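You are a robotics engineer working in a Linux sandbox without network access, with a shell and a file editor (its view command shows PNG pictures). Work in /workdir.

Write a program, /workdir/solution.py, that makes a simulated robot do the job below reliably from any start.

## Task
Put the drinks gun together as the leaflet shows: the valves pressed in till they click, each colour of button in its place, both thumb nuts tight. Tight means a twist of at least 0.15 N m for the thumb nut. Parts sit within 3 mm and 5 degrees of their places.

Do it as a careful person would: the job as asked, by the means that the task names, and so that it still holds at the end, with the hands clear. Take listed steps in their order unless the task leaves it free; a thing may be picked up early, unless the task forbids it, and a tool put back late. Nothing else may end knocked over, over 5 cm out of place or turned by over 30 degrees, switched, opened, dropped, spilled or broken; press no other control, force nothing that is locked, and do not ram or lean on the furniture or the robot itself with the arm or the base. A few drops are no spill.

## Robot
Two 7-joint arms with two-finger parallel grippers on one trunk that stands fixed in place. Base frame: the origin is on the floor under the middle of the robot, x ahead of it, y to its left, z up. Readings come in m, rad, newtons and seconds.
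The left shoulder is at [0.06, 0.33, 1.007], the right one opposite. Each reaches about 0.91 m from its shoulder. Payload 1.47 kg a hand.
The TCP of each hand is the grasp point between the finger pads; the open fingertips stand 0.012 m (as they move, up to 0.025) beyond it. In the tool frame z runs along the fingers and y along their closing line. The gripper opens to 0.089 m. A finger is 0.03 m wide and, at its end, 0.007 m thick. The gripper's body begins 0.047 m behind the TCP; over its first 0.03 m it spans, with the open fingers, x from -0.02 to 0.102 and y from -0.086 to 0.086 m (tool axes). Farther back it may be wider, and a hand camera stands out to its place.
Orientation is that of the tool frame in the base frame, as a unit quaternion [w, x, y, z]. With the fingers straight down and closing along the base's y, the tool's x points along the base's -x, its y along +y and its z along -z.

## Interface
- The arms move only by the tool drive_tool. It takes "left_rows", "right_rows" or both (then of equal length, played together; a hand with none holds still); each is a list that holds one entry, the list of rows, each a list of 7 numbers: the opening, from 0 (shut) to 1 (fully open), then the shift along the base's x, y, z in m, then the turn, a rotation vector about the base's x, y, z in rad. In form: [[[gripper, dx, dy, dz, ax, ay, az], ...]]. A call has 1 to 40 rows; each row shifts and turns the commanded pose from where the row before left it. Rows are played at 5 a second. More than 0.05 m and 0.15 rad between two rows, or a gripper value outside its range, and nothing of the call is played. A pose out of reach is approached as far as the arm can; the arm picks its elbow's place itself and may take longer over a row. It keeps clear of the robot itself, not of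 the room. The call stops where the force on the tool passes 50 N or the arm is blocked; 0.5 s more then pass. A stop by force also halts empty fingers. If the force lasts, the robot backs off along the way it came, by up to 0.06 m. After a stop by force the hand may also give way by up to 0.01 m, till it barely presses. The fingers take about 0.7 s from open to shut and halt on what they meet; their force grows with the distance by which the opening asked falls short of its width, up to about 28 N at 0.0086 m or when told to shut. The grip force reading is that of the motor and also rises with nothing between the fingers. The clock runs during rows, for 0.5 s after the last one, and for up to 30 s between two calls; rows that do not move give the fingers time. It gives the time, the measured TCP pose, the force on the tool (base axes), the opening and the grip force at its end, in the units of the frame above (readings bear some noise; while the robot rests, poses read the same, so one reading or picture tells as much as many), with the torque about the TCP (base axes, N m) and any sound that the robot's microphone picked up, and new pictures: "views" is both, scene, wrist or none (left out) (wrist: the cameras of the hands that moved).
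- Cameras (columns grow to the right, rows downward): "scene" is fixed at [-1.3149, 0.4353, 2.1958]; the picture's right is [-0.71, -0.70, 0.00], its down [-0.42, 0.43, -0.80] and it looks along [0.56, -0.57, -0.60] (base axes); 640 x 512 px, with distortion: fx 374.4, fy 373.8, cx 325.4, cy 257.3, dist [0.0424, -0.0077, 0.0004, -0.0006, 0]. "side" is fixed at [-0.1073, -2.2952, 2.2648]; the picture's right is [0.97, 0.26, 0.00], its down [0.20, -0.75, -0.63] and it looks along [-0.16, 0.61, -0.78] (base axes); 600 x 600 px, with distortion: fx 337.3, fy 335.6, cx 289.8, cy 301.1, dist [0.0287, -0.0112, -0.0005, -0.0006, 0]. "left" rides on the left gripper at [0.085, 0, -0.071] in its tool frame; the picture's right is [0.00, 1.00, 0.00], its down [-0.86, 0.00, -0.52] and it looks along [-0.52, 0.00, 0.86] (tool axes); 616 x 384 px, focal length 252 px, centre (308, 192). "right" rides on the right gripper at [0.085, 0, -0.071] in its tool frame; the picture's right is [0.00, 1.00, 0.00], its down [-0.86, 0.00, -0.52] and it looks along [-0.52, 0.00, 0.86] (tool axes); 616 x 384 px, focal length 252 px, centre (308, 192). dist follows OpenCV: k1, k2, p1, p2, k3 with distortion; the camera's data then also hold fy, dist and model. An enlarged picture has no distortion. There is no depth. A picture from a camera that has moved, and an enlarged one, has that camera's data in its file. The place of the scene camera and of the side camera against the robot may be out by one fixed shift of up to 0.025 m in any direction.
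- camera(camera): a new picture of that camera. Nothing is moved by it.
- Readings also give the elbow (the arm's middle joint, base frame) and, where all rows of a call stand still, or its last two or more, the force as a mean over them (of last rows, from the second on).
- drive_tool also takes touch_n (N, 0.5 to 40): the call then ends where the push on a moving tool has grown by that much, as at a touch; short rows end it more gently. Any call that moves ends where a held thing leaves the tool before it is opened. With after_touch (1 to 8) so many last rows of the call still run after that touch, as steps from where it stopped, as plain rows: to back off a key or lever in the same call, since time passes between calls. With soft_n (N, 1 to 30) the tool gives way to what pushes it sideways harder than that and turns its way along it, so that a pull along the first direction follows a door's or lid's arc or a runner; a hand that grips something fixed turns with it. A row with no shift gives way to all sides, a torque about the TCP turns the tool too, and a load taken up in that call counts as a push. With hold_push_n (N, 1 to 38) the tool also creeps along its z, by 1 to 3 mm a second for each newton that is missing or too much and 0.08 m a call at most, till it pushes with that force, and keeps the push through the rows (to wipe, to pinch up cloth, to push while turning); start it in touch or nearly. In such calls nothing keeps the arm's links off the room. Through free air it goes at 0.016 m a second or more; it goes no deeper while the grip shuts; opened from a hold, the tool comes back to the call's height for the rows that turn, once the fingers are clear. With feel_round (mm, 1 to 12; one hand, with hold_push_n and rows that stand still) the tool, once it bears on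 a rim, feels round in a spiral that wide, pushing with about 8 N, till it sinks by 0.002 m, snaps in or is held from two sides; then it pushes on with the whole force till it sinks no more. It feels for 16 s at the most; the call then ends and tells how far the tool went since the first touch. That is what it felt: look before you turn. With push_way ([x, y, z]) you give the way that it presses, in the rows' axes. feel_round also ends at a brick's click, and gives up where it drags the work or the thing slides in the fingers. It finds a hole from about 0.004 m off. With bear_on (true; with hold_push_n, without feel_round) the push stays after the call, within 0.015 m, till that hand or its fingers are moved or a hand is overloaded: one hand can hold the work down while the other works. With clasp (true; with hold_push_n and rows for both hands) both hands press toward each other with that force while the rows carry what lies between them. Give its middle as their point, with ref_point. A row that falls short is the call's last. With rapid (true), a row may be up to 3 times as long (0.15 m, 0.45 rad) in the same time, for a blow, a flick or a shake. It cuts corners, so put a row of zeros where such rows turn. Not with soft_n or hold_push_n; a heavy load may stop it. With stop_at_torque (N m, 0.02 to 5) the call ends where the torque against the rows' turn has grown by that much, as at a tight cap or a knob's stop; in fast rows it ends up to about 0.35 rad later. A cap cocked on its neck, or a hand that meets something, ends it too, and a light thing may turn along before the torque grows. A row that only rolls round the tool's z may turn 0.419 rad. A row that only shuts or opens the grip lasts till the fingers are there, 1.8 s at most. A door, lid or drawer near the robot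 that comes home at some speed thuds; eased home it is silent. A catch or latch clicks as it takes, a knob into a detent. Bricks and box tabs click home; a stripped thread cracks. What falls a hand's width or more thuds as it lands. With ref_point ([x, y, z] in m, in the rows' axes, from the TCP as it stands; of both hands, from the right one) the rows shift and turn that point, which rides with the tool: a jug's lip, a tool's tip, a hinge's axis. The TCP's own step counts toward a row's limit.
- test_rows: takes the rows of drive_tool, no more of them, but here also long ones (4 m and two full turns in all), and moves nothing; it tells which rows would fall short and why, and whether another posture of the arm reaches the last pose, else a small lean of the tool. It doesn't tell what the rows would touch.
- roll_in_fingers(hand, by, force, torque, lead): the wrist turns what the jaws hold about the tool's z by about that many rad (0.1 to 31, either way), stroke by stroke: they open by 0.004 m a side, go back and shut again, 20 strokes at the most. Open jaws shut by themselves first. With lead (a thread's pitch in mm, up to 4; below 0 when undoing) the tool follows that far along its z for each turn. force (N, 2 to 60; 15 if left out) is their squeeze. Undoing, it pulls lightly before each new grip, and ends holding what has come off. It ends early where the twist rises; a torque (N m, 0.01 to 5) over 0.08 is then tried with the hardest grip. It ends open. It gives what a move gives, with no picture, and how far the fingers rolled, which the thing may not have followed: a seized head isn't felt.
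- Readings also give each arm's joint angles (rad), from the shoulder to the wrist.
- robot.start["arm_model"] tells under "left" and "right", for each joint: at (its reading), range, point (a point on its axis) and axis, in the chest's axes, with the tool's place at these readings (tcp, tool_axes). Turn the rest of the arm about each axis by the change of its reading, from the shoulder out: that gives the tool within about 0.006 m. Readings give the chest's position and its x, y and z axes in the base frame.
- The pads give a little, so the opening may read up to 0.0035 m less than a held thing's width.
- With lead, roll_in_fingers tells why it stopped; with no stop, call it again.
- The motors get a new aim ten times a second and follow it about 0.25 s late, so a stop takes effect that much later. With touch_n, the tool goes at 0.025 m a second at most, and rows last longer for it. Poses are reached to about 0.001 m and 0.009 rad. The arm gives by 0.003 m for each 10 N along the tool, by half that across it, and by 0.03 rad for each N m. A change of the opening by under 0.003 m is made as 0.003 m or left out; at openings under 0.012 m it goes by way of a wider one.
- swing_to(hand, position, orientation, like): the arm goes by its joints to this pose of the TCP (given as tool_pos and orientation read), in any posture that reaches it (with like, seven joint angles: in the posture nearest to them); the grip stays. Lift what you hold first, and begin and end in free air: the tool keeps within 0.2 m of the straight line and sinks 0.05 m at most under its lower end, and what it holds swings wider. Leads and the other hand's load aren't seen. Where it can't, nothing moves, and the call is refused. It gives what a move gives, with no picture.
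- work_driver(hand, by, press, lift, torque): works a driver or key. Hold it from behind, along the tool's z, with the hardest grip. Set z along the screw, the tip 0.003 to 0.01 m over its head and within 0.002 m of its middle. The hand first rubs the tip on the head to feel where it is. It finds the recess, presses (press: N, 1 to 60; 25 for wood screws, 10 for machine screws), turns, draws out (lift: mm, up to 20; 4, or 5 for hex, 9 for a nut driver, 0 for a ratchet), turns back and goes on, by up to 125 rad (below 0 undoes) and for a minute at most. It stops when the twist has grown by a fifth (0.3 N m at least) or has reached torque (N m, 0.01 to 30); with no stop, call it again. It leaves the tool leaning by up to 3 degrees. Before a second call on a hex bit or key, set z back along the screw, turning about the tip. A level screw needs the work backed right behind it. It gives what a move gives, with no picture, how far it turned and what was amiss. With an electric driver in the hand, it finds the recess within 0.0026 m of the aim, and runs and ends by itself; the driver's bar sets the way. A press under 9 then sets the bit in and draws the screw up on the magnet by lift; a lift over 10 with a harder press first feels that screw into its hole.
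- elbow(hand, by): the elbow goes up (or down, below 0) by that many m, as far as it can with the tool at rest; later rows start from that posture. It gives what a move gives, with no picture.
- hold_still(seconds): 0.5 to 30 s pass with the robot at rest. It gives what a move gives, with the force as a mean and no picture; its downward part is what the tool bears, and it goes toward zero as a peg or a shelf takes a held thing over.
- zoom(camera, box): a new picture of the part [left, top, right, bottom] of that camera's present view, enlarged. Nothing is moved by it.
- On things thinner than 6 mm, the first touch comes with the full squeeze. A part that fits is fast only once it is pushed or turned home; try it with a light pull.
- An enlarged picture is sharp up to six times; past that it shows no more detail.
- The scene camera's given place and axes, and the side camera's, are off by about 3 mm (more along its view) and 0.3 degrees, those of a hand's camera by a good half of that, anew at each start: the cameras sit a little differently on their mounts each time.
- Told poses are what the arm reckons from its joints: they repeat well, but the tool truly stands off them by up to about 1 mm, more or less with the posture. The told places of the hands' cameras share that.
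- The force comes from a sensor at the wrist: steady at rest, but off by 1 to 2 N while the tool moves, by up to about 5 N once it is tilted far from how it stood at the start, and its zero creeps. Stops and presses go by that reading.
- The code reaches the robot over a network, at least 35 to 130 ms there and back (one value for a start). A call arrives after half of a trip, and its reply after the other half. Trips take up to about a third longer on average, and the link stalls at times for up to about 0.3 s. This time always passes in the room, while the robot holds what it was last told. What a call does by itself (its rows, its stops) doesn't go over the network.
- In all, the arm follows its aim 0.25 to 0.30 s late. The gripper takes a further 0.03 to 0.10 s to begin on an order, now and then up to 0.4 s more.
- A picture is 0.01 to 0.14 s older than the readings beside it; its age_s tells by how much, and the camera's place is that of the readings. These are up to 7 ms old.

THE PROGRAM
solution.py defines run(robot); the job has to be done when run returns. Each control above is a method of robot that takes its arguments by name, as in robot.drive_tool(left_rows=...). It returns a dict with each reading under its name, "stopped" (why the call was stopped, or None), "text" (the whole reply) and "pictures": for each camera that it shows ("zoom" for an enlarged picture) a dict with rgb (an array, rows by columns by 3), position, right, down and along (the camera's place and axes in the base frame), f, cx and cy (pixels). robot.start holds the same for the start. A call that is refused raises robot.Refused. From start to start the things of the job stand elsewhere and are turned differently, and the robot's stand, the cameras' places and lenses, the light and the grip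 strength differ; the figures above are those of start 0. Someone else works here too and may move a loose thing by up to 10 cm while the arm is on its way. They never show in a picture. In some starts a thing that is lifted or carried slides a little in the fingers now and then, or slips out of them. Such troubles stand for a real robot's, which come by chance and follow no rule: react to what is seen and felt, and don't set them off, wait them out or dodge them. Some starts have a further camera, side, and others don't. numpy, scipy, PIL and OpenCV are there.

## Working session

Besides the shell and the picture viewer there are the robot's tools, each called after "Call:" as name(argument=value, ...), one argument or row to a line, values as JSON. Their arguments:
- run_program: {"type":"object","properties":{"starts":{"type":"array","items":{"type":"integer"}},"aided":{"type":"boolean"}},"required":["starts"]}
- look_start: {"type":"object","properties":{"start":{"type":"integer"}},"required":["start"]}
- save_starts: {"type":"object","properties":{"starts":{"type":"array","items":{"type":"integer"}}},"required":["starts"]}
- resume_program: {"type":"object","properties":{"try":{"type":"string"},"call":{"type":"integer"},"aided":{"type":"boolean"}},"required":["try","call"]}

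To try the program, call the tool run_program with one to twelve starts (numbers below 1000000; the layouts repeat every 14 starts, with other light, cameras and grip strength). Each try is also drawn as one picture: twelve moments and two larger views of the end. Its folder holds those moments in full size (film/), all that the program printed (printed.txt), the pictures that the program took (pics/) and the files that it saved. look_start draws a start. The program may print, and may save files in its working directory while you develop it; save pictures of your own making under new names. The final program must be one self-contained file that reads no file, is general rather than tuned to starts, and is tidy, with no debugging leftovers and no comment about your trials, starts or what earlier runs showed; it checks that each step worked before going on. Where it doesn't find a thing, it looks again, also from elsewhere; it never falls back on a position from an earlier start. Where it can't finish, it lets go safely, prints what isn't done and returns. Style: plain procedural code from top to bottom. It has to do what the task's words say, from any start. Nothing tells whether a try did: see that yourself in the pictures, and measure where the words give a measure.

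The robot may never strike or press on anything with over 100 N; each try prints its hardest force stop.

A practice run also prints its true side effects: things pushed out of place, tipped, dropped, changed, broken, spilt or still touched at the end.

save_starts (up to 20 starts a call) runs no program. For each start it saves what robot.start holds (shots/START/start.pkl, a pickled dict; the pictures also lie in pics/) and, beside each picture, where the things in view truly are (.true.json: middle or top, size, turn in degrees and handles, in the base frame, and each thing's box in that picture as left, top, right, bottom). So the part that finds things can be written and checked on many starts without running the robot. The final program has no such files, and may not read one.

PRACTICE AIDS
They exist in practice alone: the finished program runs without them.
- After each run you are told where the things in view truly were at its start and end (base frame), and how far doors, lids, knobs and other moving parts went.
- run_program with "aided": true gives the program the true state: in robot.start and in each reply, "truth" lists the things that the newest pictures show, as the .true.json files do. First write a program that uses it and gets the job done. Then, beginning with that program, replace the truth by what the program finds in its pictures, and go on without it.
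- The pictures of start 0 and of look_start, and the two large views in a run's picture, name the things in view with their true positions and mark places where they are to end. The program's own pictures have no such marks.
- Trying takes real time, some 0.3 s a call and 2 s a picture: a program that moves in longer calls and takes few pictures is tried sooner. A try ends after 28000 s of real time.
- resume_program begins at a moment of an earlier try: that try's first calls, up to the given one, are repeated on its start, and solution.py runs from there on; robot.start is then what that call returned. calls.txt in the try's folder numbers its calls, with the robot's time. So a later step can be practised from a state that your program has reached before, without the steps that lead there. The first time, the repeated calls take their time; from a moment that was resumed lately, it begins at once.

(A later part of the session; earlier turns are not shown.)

```bash
cd /workdir && cat runs/050_start94/printed.txt | head -80; ./L runs/050_start94 | head -150
```

```text
valve: the part slipped out of the fingers
valve: it is nowhere to be seen
valve: it is nowhere to be seen
valve: it is nowhere to be seen
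valve: it is nowhere to be seen
valve: it is nowhere to be seen
valve: it is nowhere to be seen
valve: no hand has the room and the reach to take it and put it in
valve: no hand has the room and the reach to take it and put it in
Stopped: the valve could not be fitted. Not done: valve, retainer, red button, yellow button, green button, orange button, white button, blue button, face plate, nut, nut.
[1] swing l 0 t 3.1 [ 359.6 379.6 1037. ] F [-0.9, -0.1, 0.6] M [0.01, -0.08, 0.01] w 88.8 0.1 
[2] swing r 0 t 6.2 [ 360. -380.1 1036.6] F [-0.2, -0.1, 0.2] M [0.01, 0.01, 0.03] w 88.8 0.0 
[3] test ['every row is in reach', "{'every row is in reach': ''}"]
[4] drive r 14 t 9.6 [594.2 3.7 969.5] F [0.29, 0.5, -0.1] M [0.02, -0.02, 0.03] w 88.8 0.1 
[5] mount right [ 81.34 -1.1 -65.66] 0.67
[6] patterns [(0.78, array([0.76, 0.01, 0.8 ])), (0.78, array([0.76, 0.01, 0.8 ])), (0.38, array([0.74, 0.03, 0.8 ])), (0.36, array([ 0.74, -0.07, 0.8 ])), (0.35, array([0.77, 0.03, 0.8 ])), (0.33, array([ 0.76, -0.07, 0.8 ]))]
[7] test ['every row is in reach', "{'every row is in reach': ''}"]
[8] drive r 5 t 11.9 [669. 14.7 918.7] F [0.25, 0.11, -0.16] M [-0.01, 0.01, 0.01] w 88.8 0.1 
[9] gun_at [755.56 14.85 802.49] -0.235 0.798 [0.48 0.8 ]
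[10] test ['every row is in reach', "{'every row is in reach': ''}"]
[11] drive r 4 t 15.4 [642.6 15.4 889.2] F [-0.15, -0.17, 0.01] M [0.01, -0.01, 0.02] w 0.0 19.0 
[12] drive r 3 t 16.5 [642.8 15.3 838.4] F [-0.4, -0.1, -0.2] M [0.01, -0.05, 0.02] w 0.0 18.2 
[13] drive r 13 {'touch_n': 3.0} t 18.6 [643.1 14.9 829.9] F [0.0, 0.0, 0.4] M [0.01, -0.02, 0.03] w 0.0 19.0 stopped in row 8 (right hand): touch
[13] gun height right 802.488 0.638 0.0
[14] drive r 3 t 20.5 [642.6 15.6 879.1] F [-0.1, 0.0, -0.1] M [0.0, -0.01, 0.0] w 0.0 18.6 
[15] test ['every row is in reach', "{'every row is in reach': ''}"]
[16] drive r 6 t 23.2 [ 654.1 -109.9 925.5] F [-0.32, -0.29, -0.04] M [0.03, -0.05, 0.03] w 88.8 0.1 
[18] test ['every row is in reach', "{'every row is in reach': ''}"]
[19] drive r 7 t 25.4 [ 474.1 -108.6 925.2] F [-1.15, -0.43, -0.12] M [0.02, -0.04, 0.02] w 88.8 0.1 
[21] test ['every row is in reach', "{'every row is in reach': ''}"]
[22] drive r 8 t 27.8 [ 638. -165.1 816.1] F [0.43, -0.16, -0.21] M [0.0, -0.04, 0.02] w 88.8 0.1 
[24] test ['every row is in reach', "{'every row is in reach': ''}"]
[25] drive r 12 t 31.4 [640.6 195.3 815.3] F [-0.04, 0.26, -0.32] M [0.04, 0.01, 0.02] w 88.8 0.1 
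[27] test ['every row is in reach', "{'every row is in reach': ''}"]
[28] drive r 8 t 33.9 [474.4 140.5 925.2] F [-0.54, -0.56, 0.16] M [0.02, 0.0, 0.03] w 88.8 0.1 
[30] test ['every row is in reach', "{'every row is in reach': ''}"]
[31] drive r 7 t 36.1 [654.8 140.2 925.6] F [0.22, -0.09, 0.06] M [0.0, -0.03, -0.01] w 88.8 0.0 
[32] loose retain[774. 114. 742.]0.85 face p[759. -88. 742.]0.80 valve[662. 143. 734.]0.79 valve[668. 101. 734.]0.77 yellow[510. -53. 730.]0.76 nut[ 724. -191. 730.]0.76 valve[627. 95. 734.]0.75 orange[ 529. -159. 730.]0.75 red bu[ 637. -136. 730.]0.73 valve[656. 185. 734.]0.73 nut[768. 243. 730.]0.72 valve[621. 137. 734.]0.71 blue b[ 678. -202. 730.]0.70 valve[616. 178. 734.]0.66 white [645. -76. 730.]0.66 green [603. -44. 730.]0.65
[32] CHECKPOINT b0
[33] test ['every row is in reach', "{'every row is in reach': ''}"]
[33] PLAN valve right cost 0.406 0.298 (0.65, 0, 0, 0) yaws 0.0 0.519
[34] test ['every row is in reach', "{'every row is in reach': ''}"]
[35] drive r 7 t 45.7 [702.3 -15.1 888.9] F [-0.05, -0.81, -0.09] M [0.02, -0.01, 0.01] w 88.8 0.1 
[36] gun [-0.01 -0.1 0. ] 0.001 0.729 [755.55 14.75 803.13]
[37] test ['every row is in reach', "{'every row is in reach': ''}"]
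[38] drive r 8 t 48.5 [622.2 94.8 821.1] F [-0.2, -0.3, -0.12] M [0.03, -0.02, 0.02] w 24.1 0.0 
[39] measure valve [ 0.12 -0.07 0. ] [626.73 95.3 733.63] 0.63
[40] drive r 2 t 49.8 [622.1 95. 821. ] F [0.0, -0.4, -0.1] M [0.04, 0.01, 0.04] w 24.1 0.1 
[41] drive r 9 {'touch_n': 5} t 52.1 [621.4 95.5 781.1] F [-0.4, -0.3, 0.0] M [0.03, -0.04, 0.04] w 24.1 0.1 
[42] drive r 1 t 53.1 [621.5 95.5 781.2] F [-0.25, -0.21, 0.0] M [0.01, -0.02, 0.03] w 10.0 27.9 
[43] drive r 7 t 55.0 [621.6 95.3 821.7] F [0.0, -0.2, -0.1] M [0.02, 0.01, 0.01] w 10.0 28.0 
[44] test ['every row is in reach', "{'every row is in reach': ''}"]
[45] drive r 9 t 57.5 [775.9 24.3 891.1] F [0.2, -0.35, -0.03] M [0.07, 0.0, 0.04] w 10.0 27.9 
[46] pitched -0.716 0.0 0.699
[46] held [-0.72 -0.31 -0. ] [0. 0. 0.] 0.679
[47] drive r 5 t 59.4 [776.6 25.1 856.2] F [-0.1, -0.4, 0.0] M [0.03, 0.01, 0.03] w 10.0 27.5 
[48] drive r 10 {'touch_n': 3.0} t 61.9 [776.5 25.2 846.3] F [0.1, -0.1, 0.4] M [0.03, 0.0, 0.03] w 10.0 27.9 stopped in row 9 (right hand): touch
[48] left 8 11.1
[49] drive r 4 t 63.3 [776.3 24.9 845.2] F [0.36, -0.39, 6.35] M [0.07, -0.05, 0.04] w 10.0 28.1 
[49] left 13 10.0
[50] drive r 4 t 64.6 [775.9 24.8 840.2] F [1.52, 0.49, 8.24] M [0.12, -0.12, 0.06] w 10.0 28.0 
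[50] left 17 5.0
[51] drive r 4 t 66.0 [775.9 24.8 840.2] F [0.27, -0.49, 0.39] M [0.09, -0.03, 0.04] w 10.0 28.2 
[51] in 5.0 [-0.83 -0.01 5. ]
[52] drive r 1 t 66.9 [775.9 24.8 840. ] F [0.02, -0.54, -0.25] M [0.08, 0.0, 0.06] w 13.7 0.0 
[53] drive r 3 t 68.1 [776.1 24.8 861.1] F [0.3, -0.2, -0.1] M [0.04, 0.03, 0.03] w 13.7 0.0 
[54] drive r 3 t 69.2 [777.9 25.3 862.1] F [-0.06, -0.56, -0.31] M [0.06, -0.01, 0.03] w 0.0 22.1 
[55] drive r 2 t 70.4 [778.1 26.2 855.9] F [-0.1, -0.6, -0.1] M [0.07, -0.01, 0.04] w 0.0 22.1 
[56] drive r 11 {'touch_n': 3.0} t 72.2 [778.3 25.9 852.2] F [-0.1, -0.5, 0.5] M [0.05, 0.0, 0.04] w 0.0 22.3 stopped in row 6 (right hand): touch
[56] top True [0.1 0.1 5.17]
[57] drive r 4 t 73.6 [777.8 25.7 851.9] F [0.79, -0.37, 13.19] M [0.08, -0.06, 0.02] w 0.0 22.0 
[58] drive r 4 t 74.9 [779. 26.4 851. ] F [0.84, 0.06, 19.65] M [0.1, -0.07, 0.04] w 0.0 22.1 
[59] drive r 4 t 76.3 [778.2 26. 847.1] F [-0.19, -0.88, 23.25] M [0.09, -0.09, 0.04] w 0.0 21.8 heard: snap
[60] drive r 4 t 77.7 [778.2 25.9 847.4] F [0.66, -0.35, 4.39] M [0.07, 0.0, 0.07] w 0.0 22.2 
[60] pressed True 0.371
[61] drive r 3 t 78.8 [778.3 26. 876.7] F [-0.3, -0.4, -1.0] M [0.07, -0.1, 0.02] w 0.0 22.1 
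[62] test ['every row is in reach', "{'every row is in reach': ''}"]
[63] drive r 5 t 80.6 [702.2 -15.4 888.4] F [-0.38, -0.8, -0.1] M [0.07, -0.02, 0.04] w 88.8 0.0 
[64] gun [-0.62 -0.25 0. ] -0.0 0.744 [754.92 14.49 803.13]
[64] CHECKPOINT b1
[65] test ['every row is in reach', "{'every row is in reach': ''}"]
[65] PLAN valve right cost 0.269 0.021 (0.65, 0, 0, 0) yaws 0.524 0.258
[66] test ['every row is in reach', "{'every row is in reach': ''}"]
[67] drive r 9 t 84.0 [616.5 134.7 820.5] F [0.17, -0.29, -0.36] M [0.04, 0.0, 0.03] w 24.1 0.1 
[68] measure valve [-0.31 0.14 0. ] [620.48 137.21 733.63] 0.633
[69] drive r 2 t 85.2 [616.6 134.6 820.8] F [0.0, -0.3, -0.1] M [0.03, 0.0, 0.03] w 24.1 0.1 
[70] drive r 8 {'touch_n': 5} t 87.4 [615.9 134.3 781. ] F [0.0, -0.3, 0.2] M [0.03, 0.01, 0.03] w 24.1 0.1 
[71] drive r 1 t 88.3 [616. 134.2 781.3] F [-0.03, -0.4, 0.08] M [0.05, 0.02, 0.05] w 10.0 27.5 
[72] drive r 7 t 90.3 [615.7 135.4 821.6] F [0.2, -1.0, -0.4] M [0.13, 0.0, 0.08] w 10.0 28.2 
[73] test ['every row is in reach', "{'every row is in reach': ''}"]
[74] drive r 11 t 93.2 [775. 0.2 890.7] F [0.05, -0.49, -0.27] M [0.02, 0.0, 0.02] w 10.0 28.1 
[75] pitched -0.611 0.003 0.652
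[75] held [-0.67 0.13 -0. ] [0. 0. 0.] 0.643
[76] drive r 5 t 95.0 [774.9 0.3 855.8] F [0.1, -0.4, -0.3] M [0.05, 0.0, 0.05] w 10.0 28.0 
[77] drive r 10 {'touch_n': 3.0} t 97.4 [775. 1.1 846.8] F [0.4, 0.0, 0.0] M [0.02, -0.03, 0.01] w 10.0 27.9 stopped in row 9 (right hand): touch
[77] left 8 11.503
[78] drive r 4 t 98.8 [775.1 1.3 845.8] F [0.87, 0.0, 6.59] M [0.07, -0.06, 0.04] w 10.0 27.7 
[78] left 13 10.503
[79] drive r 4 t 100.2 [775. 1.2 844.9] F [0.19, -0.33, 11.14] M [0.02, -0.09, 0.01] w 10.0 28.1 
[79] left 17 9.603
[80] drive r 4 t 101.6 [774.7 0.7 840.5] F [1.78, 0.03, 12.84] M [0.12, -0.13, 0.05] w 10.0 27.7 
[80] left 20 5.203
[81] drive r 4 t 103.0 [774.8 0.8 840.5] F [0.29, -0.45, 0.46] M [0.06, 0.0, 0.04] w 10.0 28.0 
[81] in 5.203 [-0.57 0.32 5.2 ]
[82] drive r 1 t 103.9 [775. 0.8 841.5] F [0.13, -0.45, -0.12] M [0.05, 0.02, 0.05] w 13.7 0.0 
[83] drive r 3 t 105.1 [774.7 0.3 861.5] F [0.0, -0.4, -0.5] M [0.06, -0.02, 0.04] w 13.7 0.1 
[84] drive r 3 t 106.2 [777.2 1.5 862.1] F [0.1, -0.36, 0.11] M [0.04, -0.02, 0.04] w 0.0 22.2 
[85] drive r 2 t 107.2 [777.3 1.4 856.5] F [-0.1, -0.3, -0.1] M [0.03, -0.01, 0.03] w 0.0 22.8 
[86] drive r 11 {'touch_n': 3.0} t 109.0 [777.7 1.7 852.6] F [0.1, -0.1, 0.4] M [0.01, 0.02, 0.02] w 0.0 21.8 stopped in row 6 (right hand): touch
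[86] top True [0.48 0.51 5.57]
[87] drive r 4 t 110.3 [777.4 1.7 852.4] F [-0.29, -0.22, 13.35] M [0.07, -0.04, 0.03] w 0.0 21.9 
[88] drive r 4 t 111.7 [777.4 1.6 851.9] F [0.28, -0.4, 20.43] M [0.09, -0.07, 0.04] w 0.0 22.4 
[89] drive r 4 t 113.1 [777. 1.1 851. ] F [0.41, -0.11, 26.39] M [0.07, -0.06, 0.05] w 0.0 22.4 
[90] drive r 4 t 114.3 [777.3 1.2 846.9] F [-2.14, 1.4, 35.46] M [0.05, -0.03, 0.03] w 0.0 22.3 heard: snap | stopped in row 4 (right hand): the force on the tool passed its limit at 50 N (the readings are from after the stop); the commanded pose is now the measured one
[91] drive r 4 t 115.6 [777.2 1.2 846.9] F [-0.74, -1.47, 2.86] M [0.02, -0.01, 0.03] w 0.0 21.9 
[91] pressed True -0.129
[92] drive r 3 t 116.9 [776.2 2. 876.3] F [0.2, 0.2, -0.8] M [0.05, 0.0, 0.03] w 0.0 22.5 
[93] test ['every row is in reach', "{'every row is in reach': ''}"]
[94] drive r 5 t 118.7 [695.6 -1.7 888.4] F [-0.28, -0.66, -0.38] M [0.06, -0.03, 0.05] w 88.8 0.0 
[95] gun [ 0.28 -0.07 0. ] -0.0 0.722 [755.2 14.43 803.13]
[95] CHECKPOINT b2
[96] test ['every row is in reach', "{'every row is in reach': ''}"]
[96] PLAN valve right cost 0.359 0.273 (0.65, 0, 0, 0) yaws 0.0 0.258
[97] test ['every row is in reach', "{'every row is in reach': ''}"]
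[98] drive r 6 t 121.5 [662.2 100.6 820.4] F [0.06, -0.06, -0.53] M [0.03, 0.02, 0.05] w 24.1 0.0 
[99] measure valve [-0.19 0.12 0. ] [667.98 101.09 733.63] 0.642
[100] drive r 2 t 122.8 [663.1 101.7 821.8] F [-0.1, -0.3, 0.0] M [0.03, 0.0, 0.04] w 24.1 0.1 
[101] drive r 9 {'touch_n': 5} t 125.1 [663. 101.2 780.8] F [-0.1, -0.2, -0.2] M [0.01, -0.01, 0.02] w 24.1 0.1 
[102] drive r 1 t 126.1 [663. 101.1 780.8] F [0.09, -0.38, 0.04] M [0.04, 0.0, 0.03] w 10.0 27.6 
[103] drive r 7 t 128.1 [663.1 101.1 820.9] F [0.4, -0.4, -0.2] M [0.04, 0.05, 0.04] w 10.0 27.8 
[104] test ['every row is in reach', "{'every row is in reach': ''}"]
[105] drive r 8 t 130.3 [750.1 25.6 890.5] F [0.21, -0.3, -0.3] M [0.06, -0.01, 0.05] w 9.6 27.9 
[106] pitched -0.103 0.0 0.683
[106] held [-0.1 -0.42 0. ] [0. 0. 0.] 0.659
[107] drive r 5 t 132.1 [750.9 26.2 854.7] F [0.0, -0.6, -0.2] M [0.07, -0.01, 0.06] w 9.6 27.7 
[108] drive r 2 t 133.1 [750.7 24.9 854.6] F [0.0, -0.4, -0.3] M [0.04, -0.01, 0.04] w 9.6 27.8 
[109] drive r 10 {'touch_n': 3.0} t 135.5 [750.6 25.5 846.3] F [0.2, -0.4, 0.2] M [0.08, 0.01, 0.06] w 9.6 27.7 stopped in row 9 (right hand): touch
[109] left 8 11.503
[110] drive r 4 t 136.8 [750.4 25.3 845. ] F [1.01, 0.62, 6.62] M [0.09, -0.09, 0.03] w 9.6 27.9 
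[110] left 13 10.203
[111] drive r 4 t 138.2 [750.1 25.3 839.8] F [1.23, -0.16, 8.77] M [0.07, -0.11, 0.05] w 9.6 28.1 
[111] left 17 5.003
[112] drive r 4 t 139.6 [750.5 25.4 839.8] F [1.24, 0.2, -0.67] M [0.06, -0.08, 0.04] w 9.6 28.4 
[112] in 5.003 [-0.13 0.12 5. ]
[113] drive r 1 t 140.7 [750.4 25.5 841.1] F [0.08, -0.39, -0.42] M [0.06, -0.02, 0.05] w 13.7 0.1 
[114] drive r 3 t 141.8 [750.3 24.9 861.3] F [0.1, -0.4, -0.1] M [0.05, 0.01, 0.04] w 13.7 0.1 
[115] drive r 3 t 143.0 [752.3 25.8 861.6] F [0.06, -0.41, -0.06] M [0.04, -0.02, 0.04] w 0.0 23.0 
[116] drive r 2 t 143.9 [752.4 25.9 856.1] F [-0.1, -0.3, 0.0] M [0.03, -0.01, 0.03] w 0.0 22.8 
[117] drive r 11 {'touch_n': 3.0} t 145.7 [752.8 26. 852.8] F [-0.1, -0.3, 0.9] M [0.03, -0.03, 0.03] w 0.0 23.2 stopped in row 6 (right hand): touch
[117] top True [ 0.21 -0.23 5.77]
[118] drive r 4 t 147.0 [753. 26.1 852.6] F [0.02, -1.08, 12.94] M [0.04, -0.04, 0.04] w 0.0 22.3 
[119] drive r 4 t 148.4 [752.6 25.9 851.4] F [0.55, 0.0, 20.46] M [0.09, -0.08, 0.06] w 0.0 21.4 
[120] drive r 4 t 149.7 [753.2 25.9 850.8] F [0.85, 0.1, 25.73] M [0.09, -0.12, 0.04] w 0.0 21.9 
[121] drive r 4 t 151.1 [752.4 26.2 846.4] F [1.53, 0.32, 28.35] M [0.1, -0.12, 0.08] w 0.0 21.5 heard: snap
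[122] drive r 4 t 152.5 [752.6 26.1 846.9] F [-1.53, -0.52, 4.93] M [0.06, 0.01, 0.05] w 0.0 22.2 
[122] pressed True -0.129
[123] drive r 3 t 153.6 [752.8 26.5 877.3] F [0.0, -0.6, -0.5] M [0.06, -0.03, 0.05] w 0.0 22.5 
[124] test ['every row is in reach', "{'every row is in reach': ''}"]
[125] drive r 4 t 155.1 [696. -1.2 887.4] F [-0.61, -0.73, -0.19] M [0.06, -0.06, 0.03] w 88.8 0.1 
[126] gun [-0.15 0.04 0. ] -0.002 0.726 [755.05 14.47 803.13]
```

```bash
cd /workdir && ./L runs/050_start94 | tail -n +150 | grep -v "test \[" | cut -c1-220 | awk '/slipped|CHECKPOINT|PLAN/{f=1} {print}' | grep -n "" | sed -n '1,260p' | grep -E "CHECKPOINT|PLAN|slip|stray|loose|found|nowhere|sweep|cand|search" | head -60
```

```text
2:[126] CHECKPOINT b3
3:[127] PLAN valve right cost 0.131 0.034 (0.65, 0, 0, 0) yaws 0.524 0.256
39:[157] CHECKPOINT b4
40:[158] PLAN valve right cost 0.015 0.014 (0.65, 0, 0, 0) yaws 0.524 0.518
76:[188] CHECKPOINT b5
77:[189] PLAN valve right cost 0.212 0.026 (0.65, 0, 0, 0) yaws 0.524 0.258
85:[198] TROUBLE valve the part slipped out of the fingers
171:[346] TROUBLE valve it is nowhere to be seen
253:[490] TROUBLE valve it is nowhere to be seen
```

```bash
cd /workdir && cat src/a_head.py src/f_search.py src/g_stray.py
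```

```text
"""Put the drinks gun together: valves, retainer plate, buttons, face plate, thumb nuts.

The hands work leaning forward with the camera on the upper side, so that it looks
straight down. Every part is measured just before it is taken, again in the fingers,
and once more in its place. Lengths are in metres, angles in radians.
"""
import contextlib
import itertools

import cv2
import numpy as np
from scipy.ndimage import maximum_filter
from scipy.spatial.transform import Rotation

MM = 0.001
UP = np.array([0.0, 0.0, 1.0])
HANDS = ("left", "right")

# The hand and its camera, in the tool frame.
FULL_OPENING = 0.0887
CAMERA_PLACE = np.array([0.085, 0.0, -0.071])
CAMERA_AXES = np.array([[0.0, 1.0, 0.0], [-0.8563, 0.0, -0.5164], [-0.5164, 0.0, 0.8563]])
JOINT_STIFFNESS = np.array([1150.0, 1150, 770, 770, 770, 615, 615])
TOOL_GIVE = np.array([0.15, 0.15, 0.3]) * MM
EASY_POSTURE = np.array([0.0, -0.3, 0.0, 2.1, 0.0, 1.0, 0.0])

# The kit. Round parts are stacks of (radius, bottom, top). The gun's frame has its origin in
# the middle of its top face, x from the handle to the far stud and y to the left.
USUAL_TABLE_HEIGHT = 0.73
GUN_HEIGHT = 73.5 * MM
GUN_BLOCKS = np.array([  # middle x and y, half length and width, top, bottom
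    [0, 0, 63, 28, 0, -25], [-118, 0, 56, 17, -2, -28], [-191, 0, 17, 11, -4, -26], [22, 0, 12, 12, -25, -58],
    [58, 0, 10, 35, -14, -74], [-54, 0, 14, 35, -14, -74], [-150, 0, 7, 18, -28, -74], [-47, 0, 118, 41, -69, -74],
    *[[x, y, 4, 4, -66, -74] for x in (0, -110) for y in (-32, 32)]]) * MM
HANDLE_TOP = np.array([-110.0, 0, -2]) * MM
STACKS = {"valve": np.array([[7.0, 0, 16], [5.0, 16, 31]]) * MM,
          "button": np.array([[9.5, 0, 1.5], [8.0, 1.5, 17]]) * MM,
          "nut": np.array([[6.7, 0, 11], [11.5, 11, 22]]) * MM}
RINGS = {"valve": np.array([[6.0, 0], [7, 5], [7, 11]]) * MM,  # further circles that show: radius, height
         "button": np.array([[5.7, 0]]) * MM, "nut": np.array([[3.3, 0]]) * MM}
PLATES = {"retainer": {"thickness": 5 * MM, "hole": 5.9 * MM, "feet": 0.0},
          "face plate": {"thickness": 10 * MM, "hole": 9.0 * MM, "feet": 5 * MM}}
PLATE_HALF = np.array([62.0, 27.0]) * MM
REST_HEIGHT = 12 * MM
REST_BLOCKS = np.array([[38, 5, 39, 12], [-38, 5, 39, 12], [0, 38, 5, 4]]) * MM  # middle x, half length and width, top
VALVE_IN_RACK = 4 * MM
BORES = np.array([[x, y, 0.0] for x in (25, 0, -25) for y in (12.5, -12.5)]) * MM
LEAFLET_COLOURS = ("red", "yellow", "green", "orange", "white", "blue")
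PART_COLOURS = {"valve": ("white",), "button": LEAFLET_COLOURS, "nut": ("yellow", "orange")}
TINTS = {  # hue and its spread, least and most saturation, brightness in the shade; all against the table's grey
    "valve": (46, 20, 0.08, 0.25, 0.8), "nut": (40, 14, 0.6, 1, 0.25),
    "red button": (350, 20, 0.4, 1, 0.25), "yellow button": (53, 21, 0.5, 1, 0.4),
    "green button": (128, 52, 0.35, 1, 0.2), "orange button": (21, 11, 0.6, 1, 0.4),
    "white button": (0, 180, 0, 0.12, 1.4), "blue button": (235, 50, 0.4, 1, 0.2)}
STUDS = np.array([[51.0, 0, 0], [-51.0, 0, 0]]) * MM
STUD_HEIGHT = 25 * MM
SEAT_HEIGHTS = {"valve": -15.5 * MM, "retainer": 0.0, "button": 7 * MM, "face plate": 5 * MM, "nut": 15.5 * MM}

# How each part is held: how high over its foot the pads' lowest corners lie and how far behind
# its middle, its width there, and the openings for taking it and for letting it go.
GRIPS = {kind: dict(zip(("height", "behind", "width", "take", "release"), np.array(values) * MM))
         for kind, values in {"valve": (18.5, 2, 10, 24, 14), "button": (8, 1, 16, 29, 20),
                              "nut": (12, 1, 23, 36, 29), "retainer": (-3, 4, 54, 62, 60),
                              "face plate": (-2, 4, 54, 62, 60)}.items()}

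# How each part goes in, as heights over its seat: where it first meets the gun, how far down the fingers
# take it, where it is well in and where it will do on a second go; then the pushes (N) that it may need.
ENTRIES = {kind: dict(zip(("rim", "deepest", "well in", "will do"), np.array(heights) * MM), pushes=pushes)
           for kind, heights, pushes in (("valve", (15.5, 6, 8.5, 12.5), (8, 13, 17, 20)),
                                         ("retainer", (25, 4, 11, 11), (2, 3, 4)),
                                         ("button", (8.5, 2, 5, 5), (4, 7, 12)),
                                         ("face plate", (20, 2, 11, 11), (3, 4, 4, 5, 6)),
                                         ("nut", (9.5, 4, 7.5, 7.5), (3,)))}
NUT_STROKE = 0.8
TILTS = (-0.35, -0.2, 0.0, 0.25, 0.5, 0.75, 0.95, 1.1, 1.2)

# Where the cameras look the table over: x and y of the place under the camera, its height, and the
# y and the span of the picture's middle. The last two of the usual views look under the gun.
USUAL_VIEWS = ((-0.015, -0.125, 0.3, -0.125, 0.27), (-0.195, -0.125, 0.3, -0.125, 0.27), (-0.03, -0.18, 0.19, 0, 0.17),
               (-0.03, 0.18, 0.19, 0, 0.17), (-0.195, 0.125, 0.3, 0.125, 0.27), (-0.015, 0.125, 0.3, 0.125, 0.27))
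FURTHER_VIEWS = ((0.06, 0.25, 0.3, 0.25, 0.3), (-0.14, 0.25, 0.3, 0.25, 0.3), (-0.2, 0, 0.25, 0, 0.3),
                 (0.08, 0, 0.3, 0, 0.3), (0.06, -0.25, 0.3, -0.25, 0.3), (-0.14, -0.25, 0.3, -0.25, 0.3))

state = {}


class Trouble(Exception):
    """A step did not work out; the caller looks again and tries anew."""


# ---------------------------------------------------------------- geometry

def turn(vector):
    return Rotation.from_rotvec(vector).as_matrix()


def about_z(angle):
    return turn(UP * angle)


def heading(yaw):
    return np.array([np.cos(yaw), np.sin(yaw), 0.0])


def yaw_of(axes):
    return np.arctan2(axes[1, 0], axes[0, 0])


def wrap(angle, period=2 * np.pi):
    return (angle + period / 2) % period - period / 2


def unit(vectors):
    return vectors / np.linalg.norm(vectors, axis=-1, keepdims=True)


def raised(pose, height):
    return pose[0] + height * UP, pose[1]


def between(a, b, share):
    return a[0] + share * (b[0] - a[0]), turn(share * Rotation.from_matrix(b[1] @ a[1].T).as_rotvec()) @ a[1]


def on_gun(points):
    """Points of the gun's frame in the base frame."""
    return state["gun"][0] + np.asarray(points) @ state["gun"][1].T


def table_height():
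    return state["gun"][0][2] - GUN_HEIGHT


def leaning(yaw, tilt, roll=0.0):
    """Tool axes: fingers down, their tips swung forward along yaw by tilt, the camera on top."""
    z = np.sin(tilt) * heading(yaw) - np.cos(tilt) * UP
    x = np.cos(tilt) * heading(yaw) + np.sin(tilt) * UP
    return turn(roll * heading(yaw)) @ np.column_stack([x, np.cross(z, x), z])


# ---------------------------------------------------------------- looking round

def look_down(point, height, yaw, hand=None):
    """Bring a camera with open fingers over a point, so that it looks straight down. Gives the hand."""
    options = []
    blocks = None if state["gun"] is None else np.vstack([obstacles(), surroundings()])
    for candidate, back, swivel, higher in itertools.product([hand] if hand else HANDS, (0.05, 0.09, 0.14),
                                                             (0, 0.4, -0.4), (0, 0.04, 0.08)):
        axes = leaning(yaw + swivel, 0.54 + (back - 0.05) / height)
        target = point - back * heading(yaw + swivel) + (height + higher) * UP - axes @ CAMERA_PLACE, axes
        cost = 30 * back + 5 * abs(swivel) + 15 * higher + 3 * (candidate != state["working"])
        cost += reach_cost(candidate, target)
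        if np.isfinite(cost) and (blocks is None or room(hand_points(FULL_OPENING), target, blocks) > 0.015):
            options.append((cost, candidate, target))
    for _, hand, target in sorted(options, key=lambda option: option[0])[:16:3]:
        use(hand)
        state["jaws"][hand] = FULL_OPENING
        try:
            travel(hand, target)
        except Trouble:
            continue
        if hand not in state["calibrated"]:
            calibrate_camera(hand)
        return hand
    raise Trouble("a place to look at is out of reach")


def gun_at(place, yaw):
    """Take a near look at a hole pattern. Gives the gun's pose if that is what it is."""
    yaw = wrap(yaw - np.arctan2(place[1], place[0]), np.pi) + np.arctan2(place[1], place[0])
    hand = look_down(place, 0.22, yaw)
    pic = look(hand, place, 0.22)
    model = in_view(pic, moved(work_model(), place, about_z(yaw)))
    shift, rotation, support = fit_edges([(pic, model)], place, [slide(axis, 9 * MM) for axis in np.eye(3)]
                                         + [spin(UP, 0.05)], step=1.2 * MM)
    place, axes = place + shift, rotation @ about_z(yaw)
    ends = [np.median(colours_at(pic, disc(place + way * 0.085 * axes[:, 0], 0.01))) for way in (-1, 1)]
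    log("gun_at", place / MM, np.degrees(yaw_of(axes)), support, np.array(ends))  #DEV
    if support < 0.55 or min(ends) > 0.8:
        return None
    return place, axes @ about_z(np.pi * np.argmin(ends))


def find_gun():
    """Search the space before the robot for the gun's six bores, first where the hands point."""
    middle = pose("left")[0] + pose("right")[0]
    ahead = np.arctan2(middle[1], middle[0])
    for hand in HANDS:
        park(hand)
    for swivel, distance in itertools.product((0, 0.5, -0.5, 1.0, -1.0), (0.68, 0.5)):
        point = distance * heading(ahead + swivel) + (USUAL_TABLE_HEIGHT + GUN_HEIGHT) * UP
        pic = look(look_down(point, 0.27, ahead + swivel))
        patterns = hole_patterns(pic, point[2], 7.8 * MM)
        log("patterns", [(round(s, 2), np.round(p, 3)) for s, p, _ in patterns])  #DEV
        for _, place, yaw in [pattern for pattern in patterns if pattern[0] > 0.4][:2]:
            state["gun"] = gun_at(place, yaw)
            if state["gun"] is not None:
                return
    raise Trouble("the gun was not found")


def feel_handle(hand):
    """Touch the gun's handle with the shut fingertips. Gives how much higher it is felt than it was thought."""
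    target = corner_pose(on_gun(HANDLE_TOP), yaw_of(state["gun"][1]), 0.66, 0.0)
    state["jaws"][hand] = 0.0
    travel(hand, raised(target, 0.06))
    move(hand, raised(target, 9 * MM), settle=1)
    touched = feel_down(hand, 18 * MM)
    error = pose(hand)[0][2] - target[0][2] - 0.4 * MM
    state["zeroed"][hand] = reading(hand, "joint angles")[0]
    log("gun height", hand, state["gun"][0][2] / MM, error / MM, state["sag"][hand] / MM)  #DEV
    lift(hand, 0.05, pace=0.025)
    if not touched or error > 7 * MM:
        raise Trouble("the gun's handle is not where it was seen")
    return error


def swung_round(hand):
    """Whether an arm is due to be zeroed: the heights that it reads shift a little when its shoulder swings round."""
    return hand not in state["zeroed"] or abs(wrap(reading(hand, "joint angles")[0] - state["zeroed"][hand])) > 1.3


def inspect_gun(hand, yaw):
    """Measure the gun's place anew, for it has some play in its stand. Gives the picture."""
    place, axes = state["gun"]
    look_down(place + 0.025 * heading(yaw), 0.19, yaw, hand)
    if swung_round(hand):
        with contextlib.suppress(Trouble):
            error = feel_handle(hand)
            state["sag"][hand], state["aim"][hand] = state["sag"][hand] + error, raised(state["aim"][hand], -error)
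        look_down(place + 0.025 * heading(yaw), 0.19, yaw, hand)
        state["zeroed"][hand] = reading(hand, "joint angles")[0]
    pic = look(hand, place, 0.15)
    freedoms = level_slides(4 * MM) + [spin(UP, 0.02)] * all(kind == "valve" for kind, _ in state["built"])
    shift, rotation, support = fit_edges([(pic, in_view(pic, moved(work_model(), place, axes)))], place, freedoms)
    log("gun", shift / MM, yaw_of(rotation), support, (place + shift) / MM)  #DEV
    if support > 0.4:
        state["gun"], state["seen_from"] = (place + shift, rotation @ axes), (hand, yaw)
    return pic


def come_to(hand, goal, opening, yaw):
    """Travel with the empty hand, and once more by way of the gun if the arm turns out due to be zeroed."""
    state["jaws"][hand] = opening
    travel(hand, goal)
    if swung_round(hand):
        with contextlib.suppress(Trouble):
            inspect_gun(hand, yaw)
        state["jaws"][hand] = opening
        travel(hand, goal)


def look_over(views):
    """Pictures of the table from some viewpoints, each with the first one that was taken from there."""
    pairs = []
    for view in views:
        x, y, height, aim, span = view
        first = state["first_views"].get(view, {})
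        try:
            hand = look_down(on_gun([x, y, -GUN_HEIGHT]), height, yaw_of(state["gun"][1]), first.get("hand"))
        except Trouble:
            continue
        pic = look(hand, on_gun([x, aim, -GUN_HEIGHT]), span)
        pairs.append((pic, state["first_views"].setdefault(view, pic)))
    return pairs


def known_parts():
    """The kind and pose of each part that is known to be loose or built in."""
    return ([(part["kind"], *part["pose"]) for part in state["loose"]]
            + [(kind, on_gun(seat), state["gun"][1]) for kind, seat in state["built"]])


def missing(name):
    return state["wanted"].count(name) > sum(part["name"] == name for part in state["loose"])


def in_rack(point):
    return "rack" in state["fixtures"] and gaps(point[None], np.array(state["fixtures"]["rack"])).min() < 0


def note_laid_out(part):
    """Add a part of the kit as it is laid out to the loose ones, with the rest that it lies on."""
    kind, (place, axes), fixtures = part["kind"], part["pose"], state["fixtures"]
    state["fixtures"] = {}
    taken = gaps(place[None], solid(obstacles()[1:])).min() < 4 * MM
    state["fixtures"] = fixtures
    if taken or not missing(part["name"]) or (in_rack(place) and kind != "valve"):
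        return
    if kind in PLATES:
        place[2] = table_height() + REST_HEIGHT
        fixtures[kind] = [block(place + axes @ [x, 0, 0], yaw_of(axes), half, table_height() + top)
                          for x, *half, top in REST_BLOCKS]
    elif "rack" in fixtures and not in_rack(place):
        place[2] = table_height()
    state["loose"].append(part)


def survey_kit():
    """Find the parts as they are laid out on both sides of the gun."""
    pics = [pic for pic, _ in look_over(USUAL_VIEWS) if pic["eye"][2] > table_height() + 0.28]
    racks = [rack for pic in pics for rack in racks_in(pic)]
    if racks:
        state["fixtures"]["rack"] = [max(racks, key=lambda rack: rack[3] * rack[4])]
    found = [part for pic in pics for part in plates_in(pic) + round_parts_in(pic)]
    for part in sorted(found, key=lambda part: (part["kind"] not in PLATES, -part["support"])):
        note_laid_out(part)
    log("loose", *[f"{p['name'][:6]}{np.round(p['pose'][0] / MM)}{p['support']:.2f}" for p in state["loose"]])  #DEV


# ---------------------------------------------------------------- parts that have fallen or been moved

def colour_spots(pic, before, name):
    """Points, each with a score, where the colour of a round part shows that no known part explains."""
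    alike, blur = likeness(pic, name), 4.5 * MM * pic["f"] / (pic["eye"][2] - table_height())
    score = alike * (0.4 + 0.6 * (1 if pic is before else novelty(pic, before)))
    for kind, place, axes in known_parts():
        if kind in ("button", "nut") or name in ("valve", "white button"):
            outline = np.int32(project(pic, place + 1.15 * part_points(kind) @ axes.T).clip(-9999, 9999))
            score *= cv2.fillConvexPoly(np.ones(score.shape), cv2.convexHull(outline), 0.5 * (kind in PLATES))
    score = cv2.GaussianBlur(score, (0, 0), blur) - 0.7 * cv2.GaussianBlur(alike, (0, 0), 3 * blur)
    rows, columns = np.nonzero((score == maximum_filter(score, 21)) & (score > 0.06))
    blocks, spots = obstacles(), []
    for value, *pixel in sorted(zip(score[rows, columns], columns, rows), reverse=True)[:8]:
        ray = np.linspace(on_level(pic, pixel, table_height() + 0.12), on_level(pic, pixel, table_height()), 120)
        clear = gaps(ray, blocks).min(axis=1)
        landing = np.argmax(clear < MM)
        spots += [(value, ray[max(landing - 6, 0)], 0.0), (0.5 * value, ray[np.argmax(clear < 6 * MM)], 0.0)]
    return spots


def suspects(name, views):
    """Points, the likeliest first, where a missing part may be, each with a guess at its yaw."""
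    if name in PLATES:
        spots = [spot for pic, _ in views for height in (0.015, 0.045, 0.09)
                 for spot in hole_patterns(pic, table_height() + height, PLATES[name]["hole"])]
    else:
        spots = [spot for pic, before in views for spot in colour_spots(pic, before, name)]
    chosen = []
    for _, point, yaw in sorted(spots, key=lambda spot: -spot[0]):
        if in_kit_area(point, 0.1) and all(np.linalg.norm(point - other) > 0.018 for other, _ in chosen):
            chosen.append((point, yaw))
    return chosen


def two_looks(point, span):
    """Two pictures of what lies at a point, from places well apart that have a clear sight of it over the kit."""
    ball, blocks = point + 8 * MM * np.vstack([np.eye(3), -np.eye(3)[:2]]), obstacles()

    def drawback(spot):
        sight = sight_lines(ball, spot + 0.19 * UP, 0.15, 3 * MM)[:, 2:]
        outside = max(0, abs((spot - state["gun"][0]) @ state["gun"][1][:, 1]) - 0.22)
        return np.mean(gaps(sight, blocks).min(axis=(1, 2)) < 0) + np.linalg.norm(spot - point) + 3 * outside

    spots = [point + state["gun"][1] @ [x, y, 0] for x in (-0.05, 0.01, 0.06)
             for y in (-0.2, -0.13, -0.06, 0.0, 0.06, 0.13, 0.2)]
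    pics, eyes = [], []
    for spot in sorted(spots, key=drawback):
        if all(np.linalg.norm(spot - other) > 0.1 for other in eyes):
            try:
                pic = look(look_down(spot, 0.19, yaw_of(state["gun"][1])), point, span)
            except Trouble:
                continue
            if not pics or np.linalg.norm(pic["eye"] - pics[0]["eye"]) > 0.07:
                pics.append(pic)
                eyes.append(spot)
            if len(pics) == 2:
                return pics
    raise Trouble("a place can't be seen from two sides")


def tipped(yaw, tilt):
    """The axes of a round part whose top has fallen by tilt toward yaw."""
    return about_z(yaw) @ turn([0, tilt, 0])


def fit_stray(pics, name, point, yaw):
    """Fit a part in any attitude near a point to two pictures. Gives its pose and how well it fits."""
    ray = unit(point - pics[0]["eye"])
    side = unit(np.cross(ray, pics[1]["eye"] - point))
    if name in PLATES:
        attitudes = [about_z(yaw + askew) @ turn([roll, pitch, 0]) for askew in (-0.08, -0.04, 0, 0.04, 0.08)
                     for roll in (-0.6, -0.35, 0, 0.35, 0.6) for pitch in (-0.6, -0.35, 0, 0.35, 0.6)]
        stages = (1, (10, 10, 0), 0, 2.5, 12), (2, (3, 3, 27), 0, 2.5, 5), (2, (2, 2, 4), 0.2, 2.5, 2)
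    else:
        attitudes = [tipped(2 * np.pi * share / count, np.radians(tilt)) for tilt, count in
                     ((0, 1), (35, 10), (68, 20), (92, 24), (115, 20), (145, 10), (180, 1)) for share in range(count)]
        stages = (1, (15, 15, 0), 0, 1.3, 20), (2, (2, 2, 18), 0, 1.3, 6), (2, (1, 1, 2.5), 0.2, 1.2, 1)
    fits = [((point - middle_of(kind_of(name), 0, axes), axes), 0.0) for axes in attitudes]
    for count, reaches, lean, step, kept in (*stages, (2, (0.6, 0.6, 1.2), 0.04, 0.8, 1)):
        slides = [slide(way, reach * MM) for way, reach in zip((side, np.cross(ray, side), ray), reaches) if reach]
        leans, refined = (lean, lean, 0.15 * lean * (name in PLATES)), []
        for start, _ in fits:
            freedoms = slides + [spin(axis, limit) for axis, limit in zip(start[1].T, leans) if limit]
            refined.append(match_part(pics[:count], name, start, freedoms, step=step * MM, polished=int(lean > 0)))
        fits = sorted(refined, key=lambda fit: -fit[1])[:kept]
    return fits[0]


def settled(kind, place, axes):
    """A measured pose, made level if it nearly is and put down on what is right under it."""
    middle = middle_of(kind, place, axes)
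    if abs(axes[2, 2]) > np.cos(0.04 if kind in PLATES else 0.12):
        axes = Rotation.align_vectors([UP * np.sign(axes[2, 2])], [axes[:, 2]])[0].as_matrix() @ axes
    place = middle - middle_of(kind, 0, axes)
    points, blocks = place + part_points(kind) @ axes.T, obstacles()
    heights = points[:, 2:] - blocks[:, -1]
    over = (gaps(points * [1, 1, 0], solid(blocks) - [0, 0, 0, 0, 0, 0, 1, 0]) < -MM) & (heights > -4 * MM)
    gap = heights[over & (blocks[:, -1] < middle[2])].min(initial=1.0)
    return place - UP * gap * (gap < 4 * MM), axes


def locate(name, point, yaw):
    """Look closely whether a part that is not known yet rests near a point. Gives it, or None."""
    kind = kind_of(name)
    pics = two_looks(point, 0.17 if kind in PLATES else 0.08)
    patterns = hole_patterns(pics[0], point[2], PLATES[kind]["hole"]) if kind in PLATES else []
    point, yaw = next((spot for score, *spot in patterns if score > 0.35 and np.linalg.norm(spot[0] - point) < 0.045),
                      (point, yaw))
    fitted, support = fit_stray(pics, name, point, yaw)
    place, axes = settled(kind, *fitted)
    gap = gaps(fitted[0] + part_points(kind) @ fitted[1].T, obstacles()).min()
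    middle = middle_of(kind, place, axes)
    known = any(other[0] == kind and np.linalg.norm(middle_of(*other) - middle) < 8 * MM for other in known_parts())
    log("locate", name, point / MM, middle_of(kind, *fitted) / MM, axes[:, 2], support, "gap", gap / MM, known)  #DEV
    if support < (0.5 if kind in PLATES else 0.38) or known or (kind == "button" and in_rack(middle)):
        return None
    if kind in STACKS and axes[2, 2] > 0.999:
        axes = about_z(label_yaw(pics[0], place, yaw_of(state["gun"][1])) if kind == "button" else 0)
    rests = -3.6 * MM < gap < 5 * MM or (kind in STACKS and axes[2, 2] > 0.95)
    sure = rests and support > (0.62 if kind in PLATES else 0.42)
    return {"kind": kind, "name": name, "pose": (place, axes), "support": support, "sure": sure}


def still_there(part, pics):
    fits = [match_part([pic], part["name"], part["pose"], level_slides(2.5 * MM), step=0.8 * MM, polished=1)
            for pic in pics]
    log("  still", part["name"], np.array([support for _, support in fits]))  #DEV
    return any(support > 0.45 for _, support in fits)


def take_stock():
    """Look the table over again: keep the parts that are where they were, and search for the others."""
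    views, doubtful = look_over(USUAL_VIEWS), []
    state["loose"] = [part for part in state["loose"] if still_there(part, [pic for pic, _ in views])]
    for further in (False, True):
        names = [name for name in dict.fromkeys(state["wanted"]) if missing(name)]
        if names and further:
            views = look_over(FURTHER_VIEWS)
        for name in names:
            for point, yaw in suspects(name, views)[:8]:
                part = locate(name, point, yaw) if missing(name) else None
                if part:
                    (state["loose"] if part["sure"] else doubtful).append(part)
    for part in sorted(doubtful, key=lambda part: -part["support"]):
        if missing(part["name"]):
            state["loose"].append(part)
```

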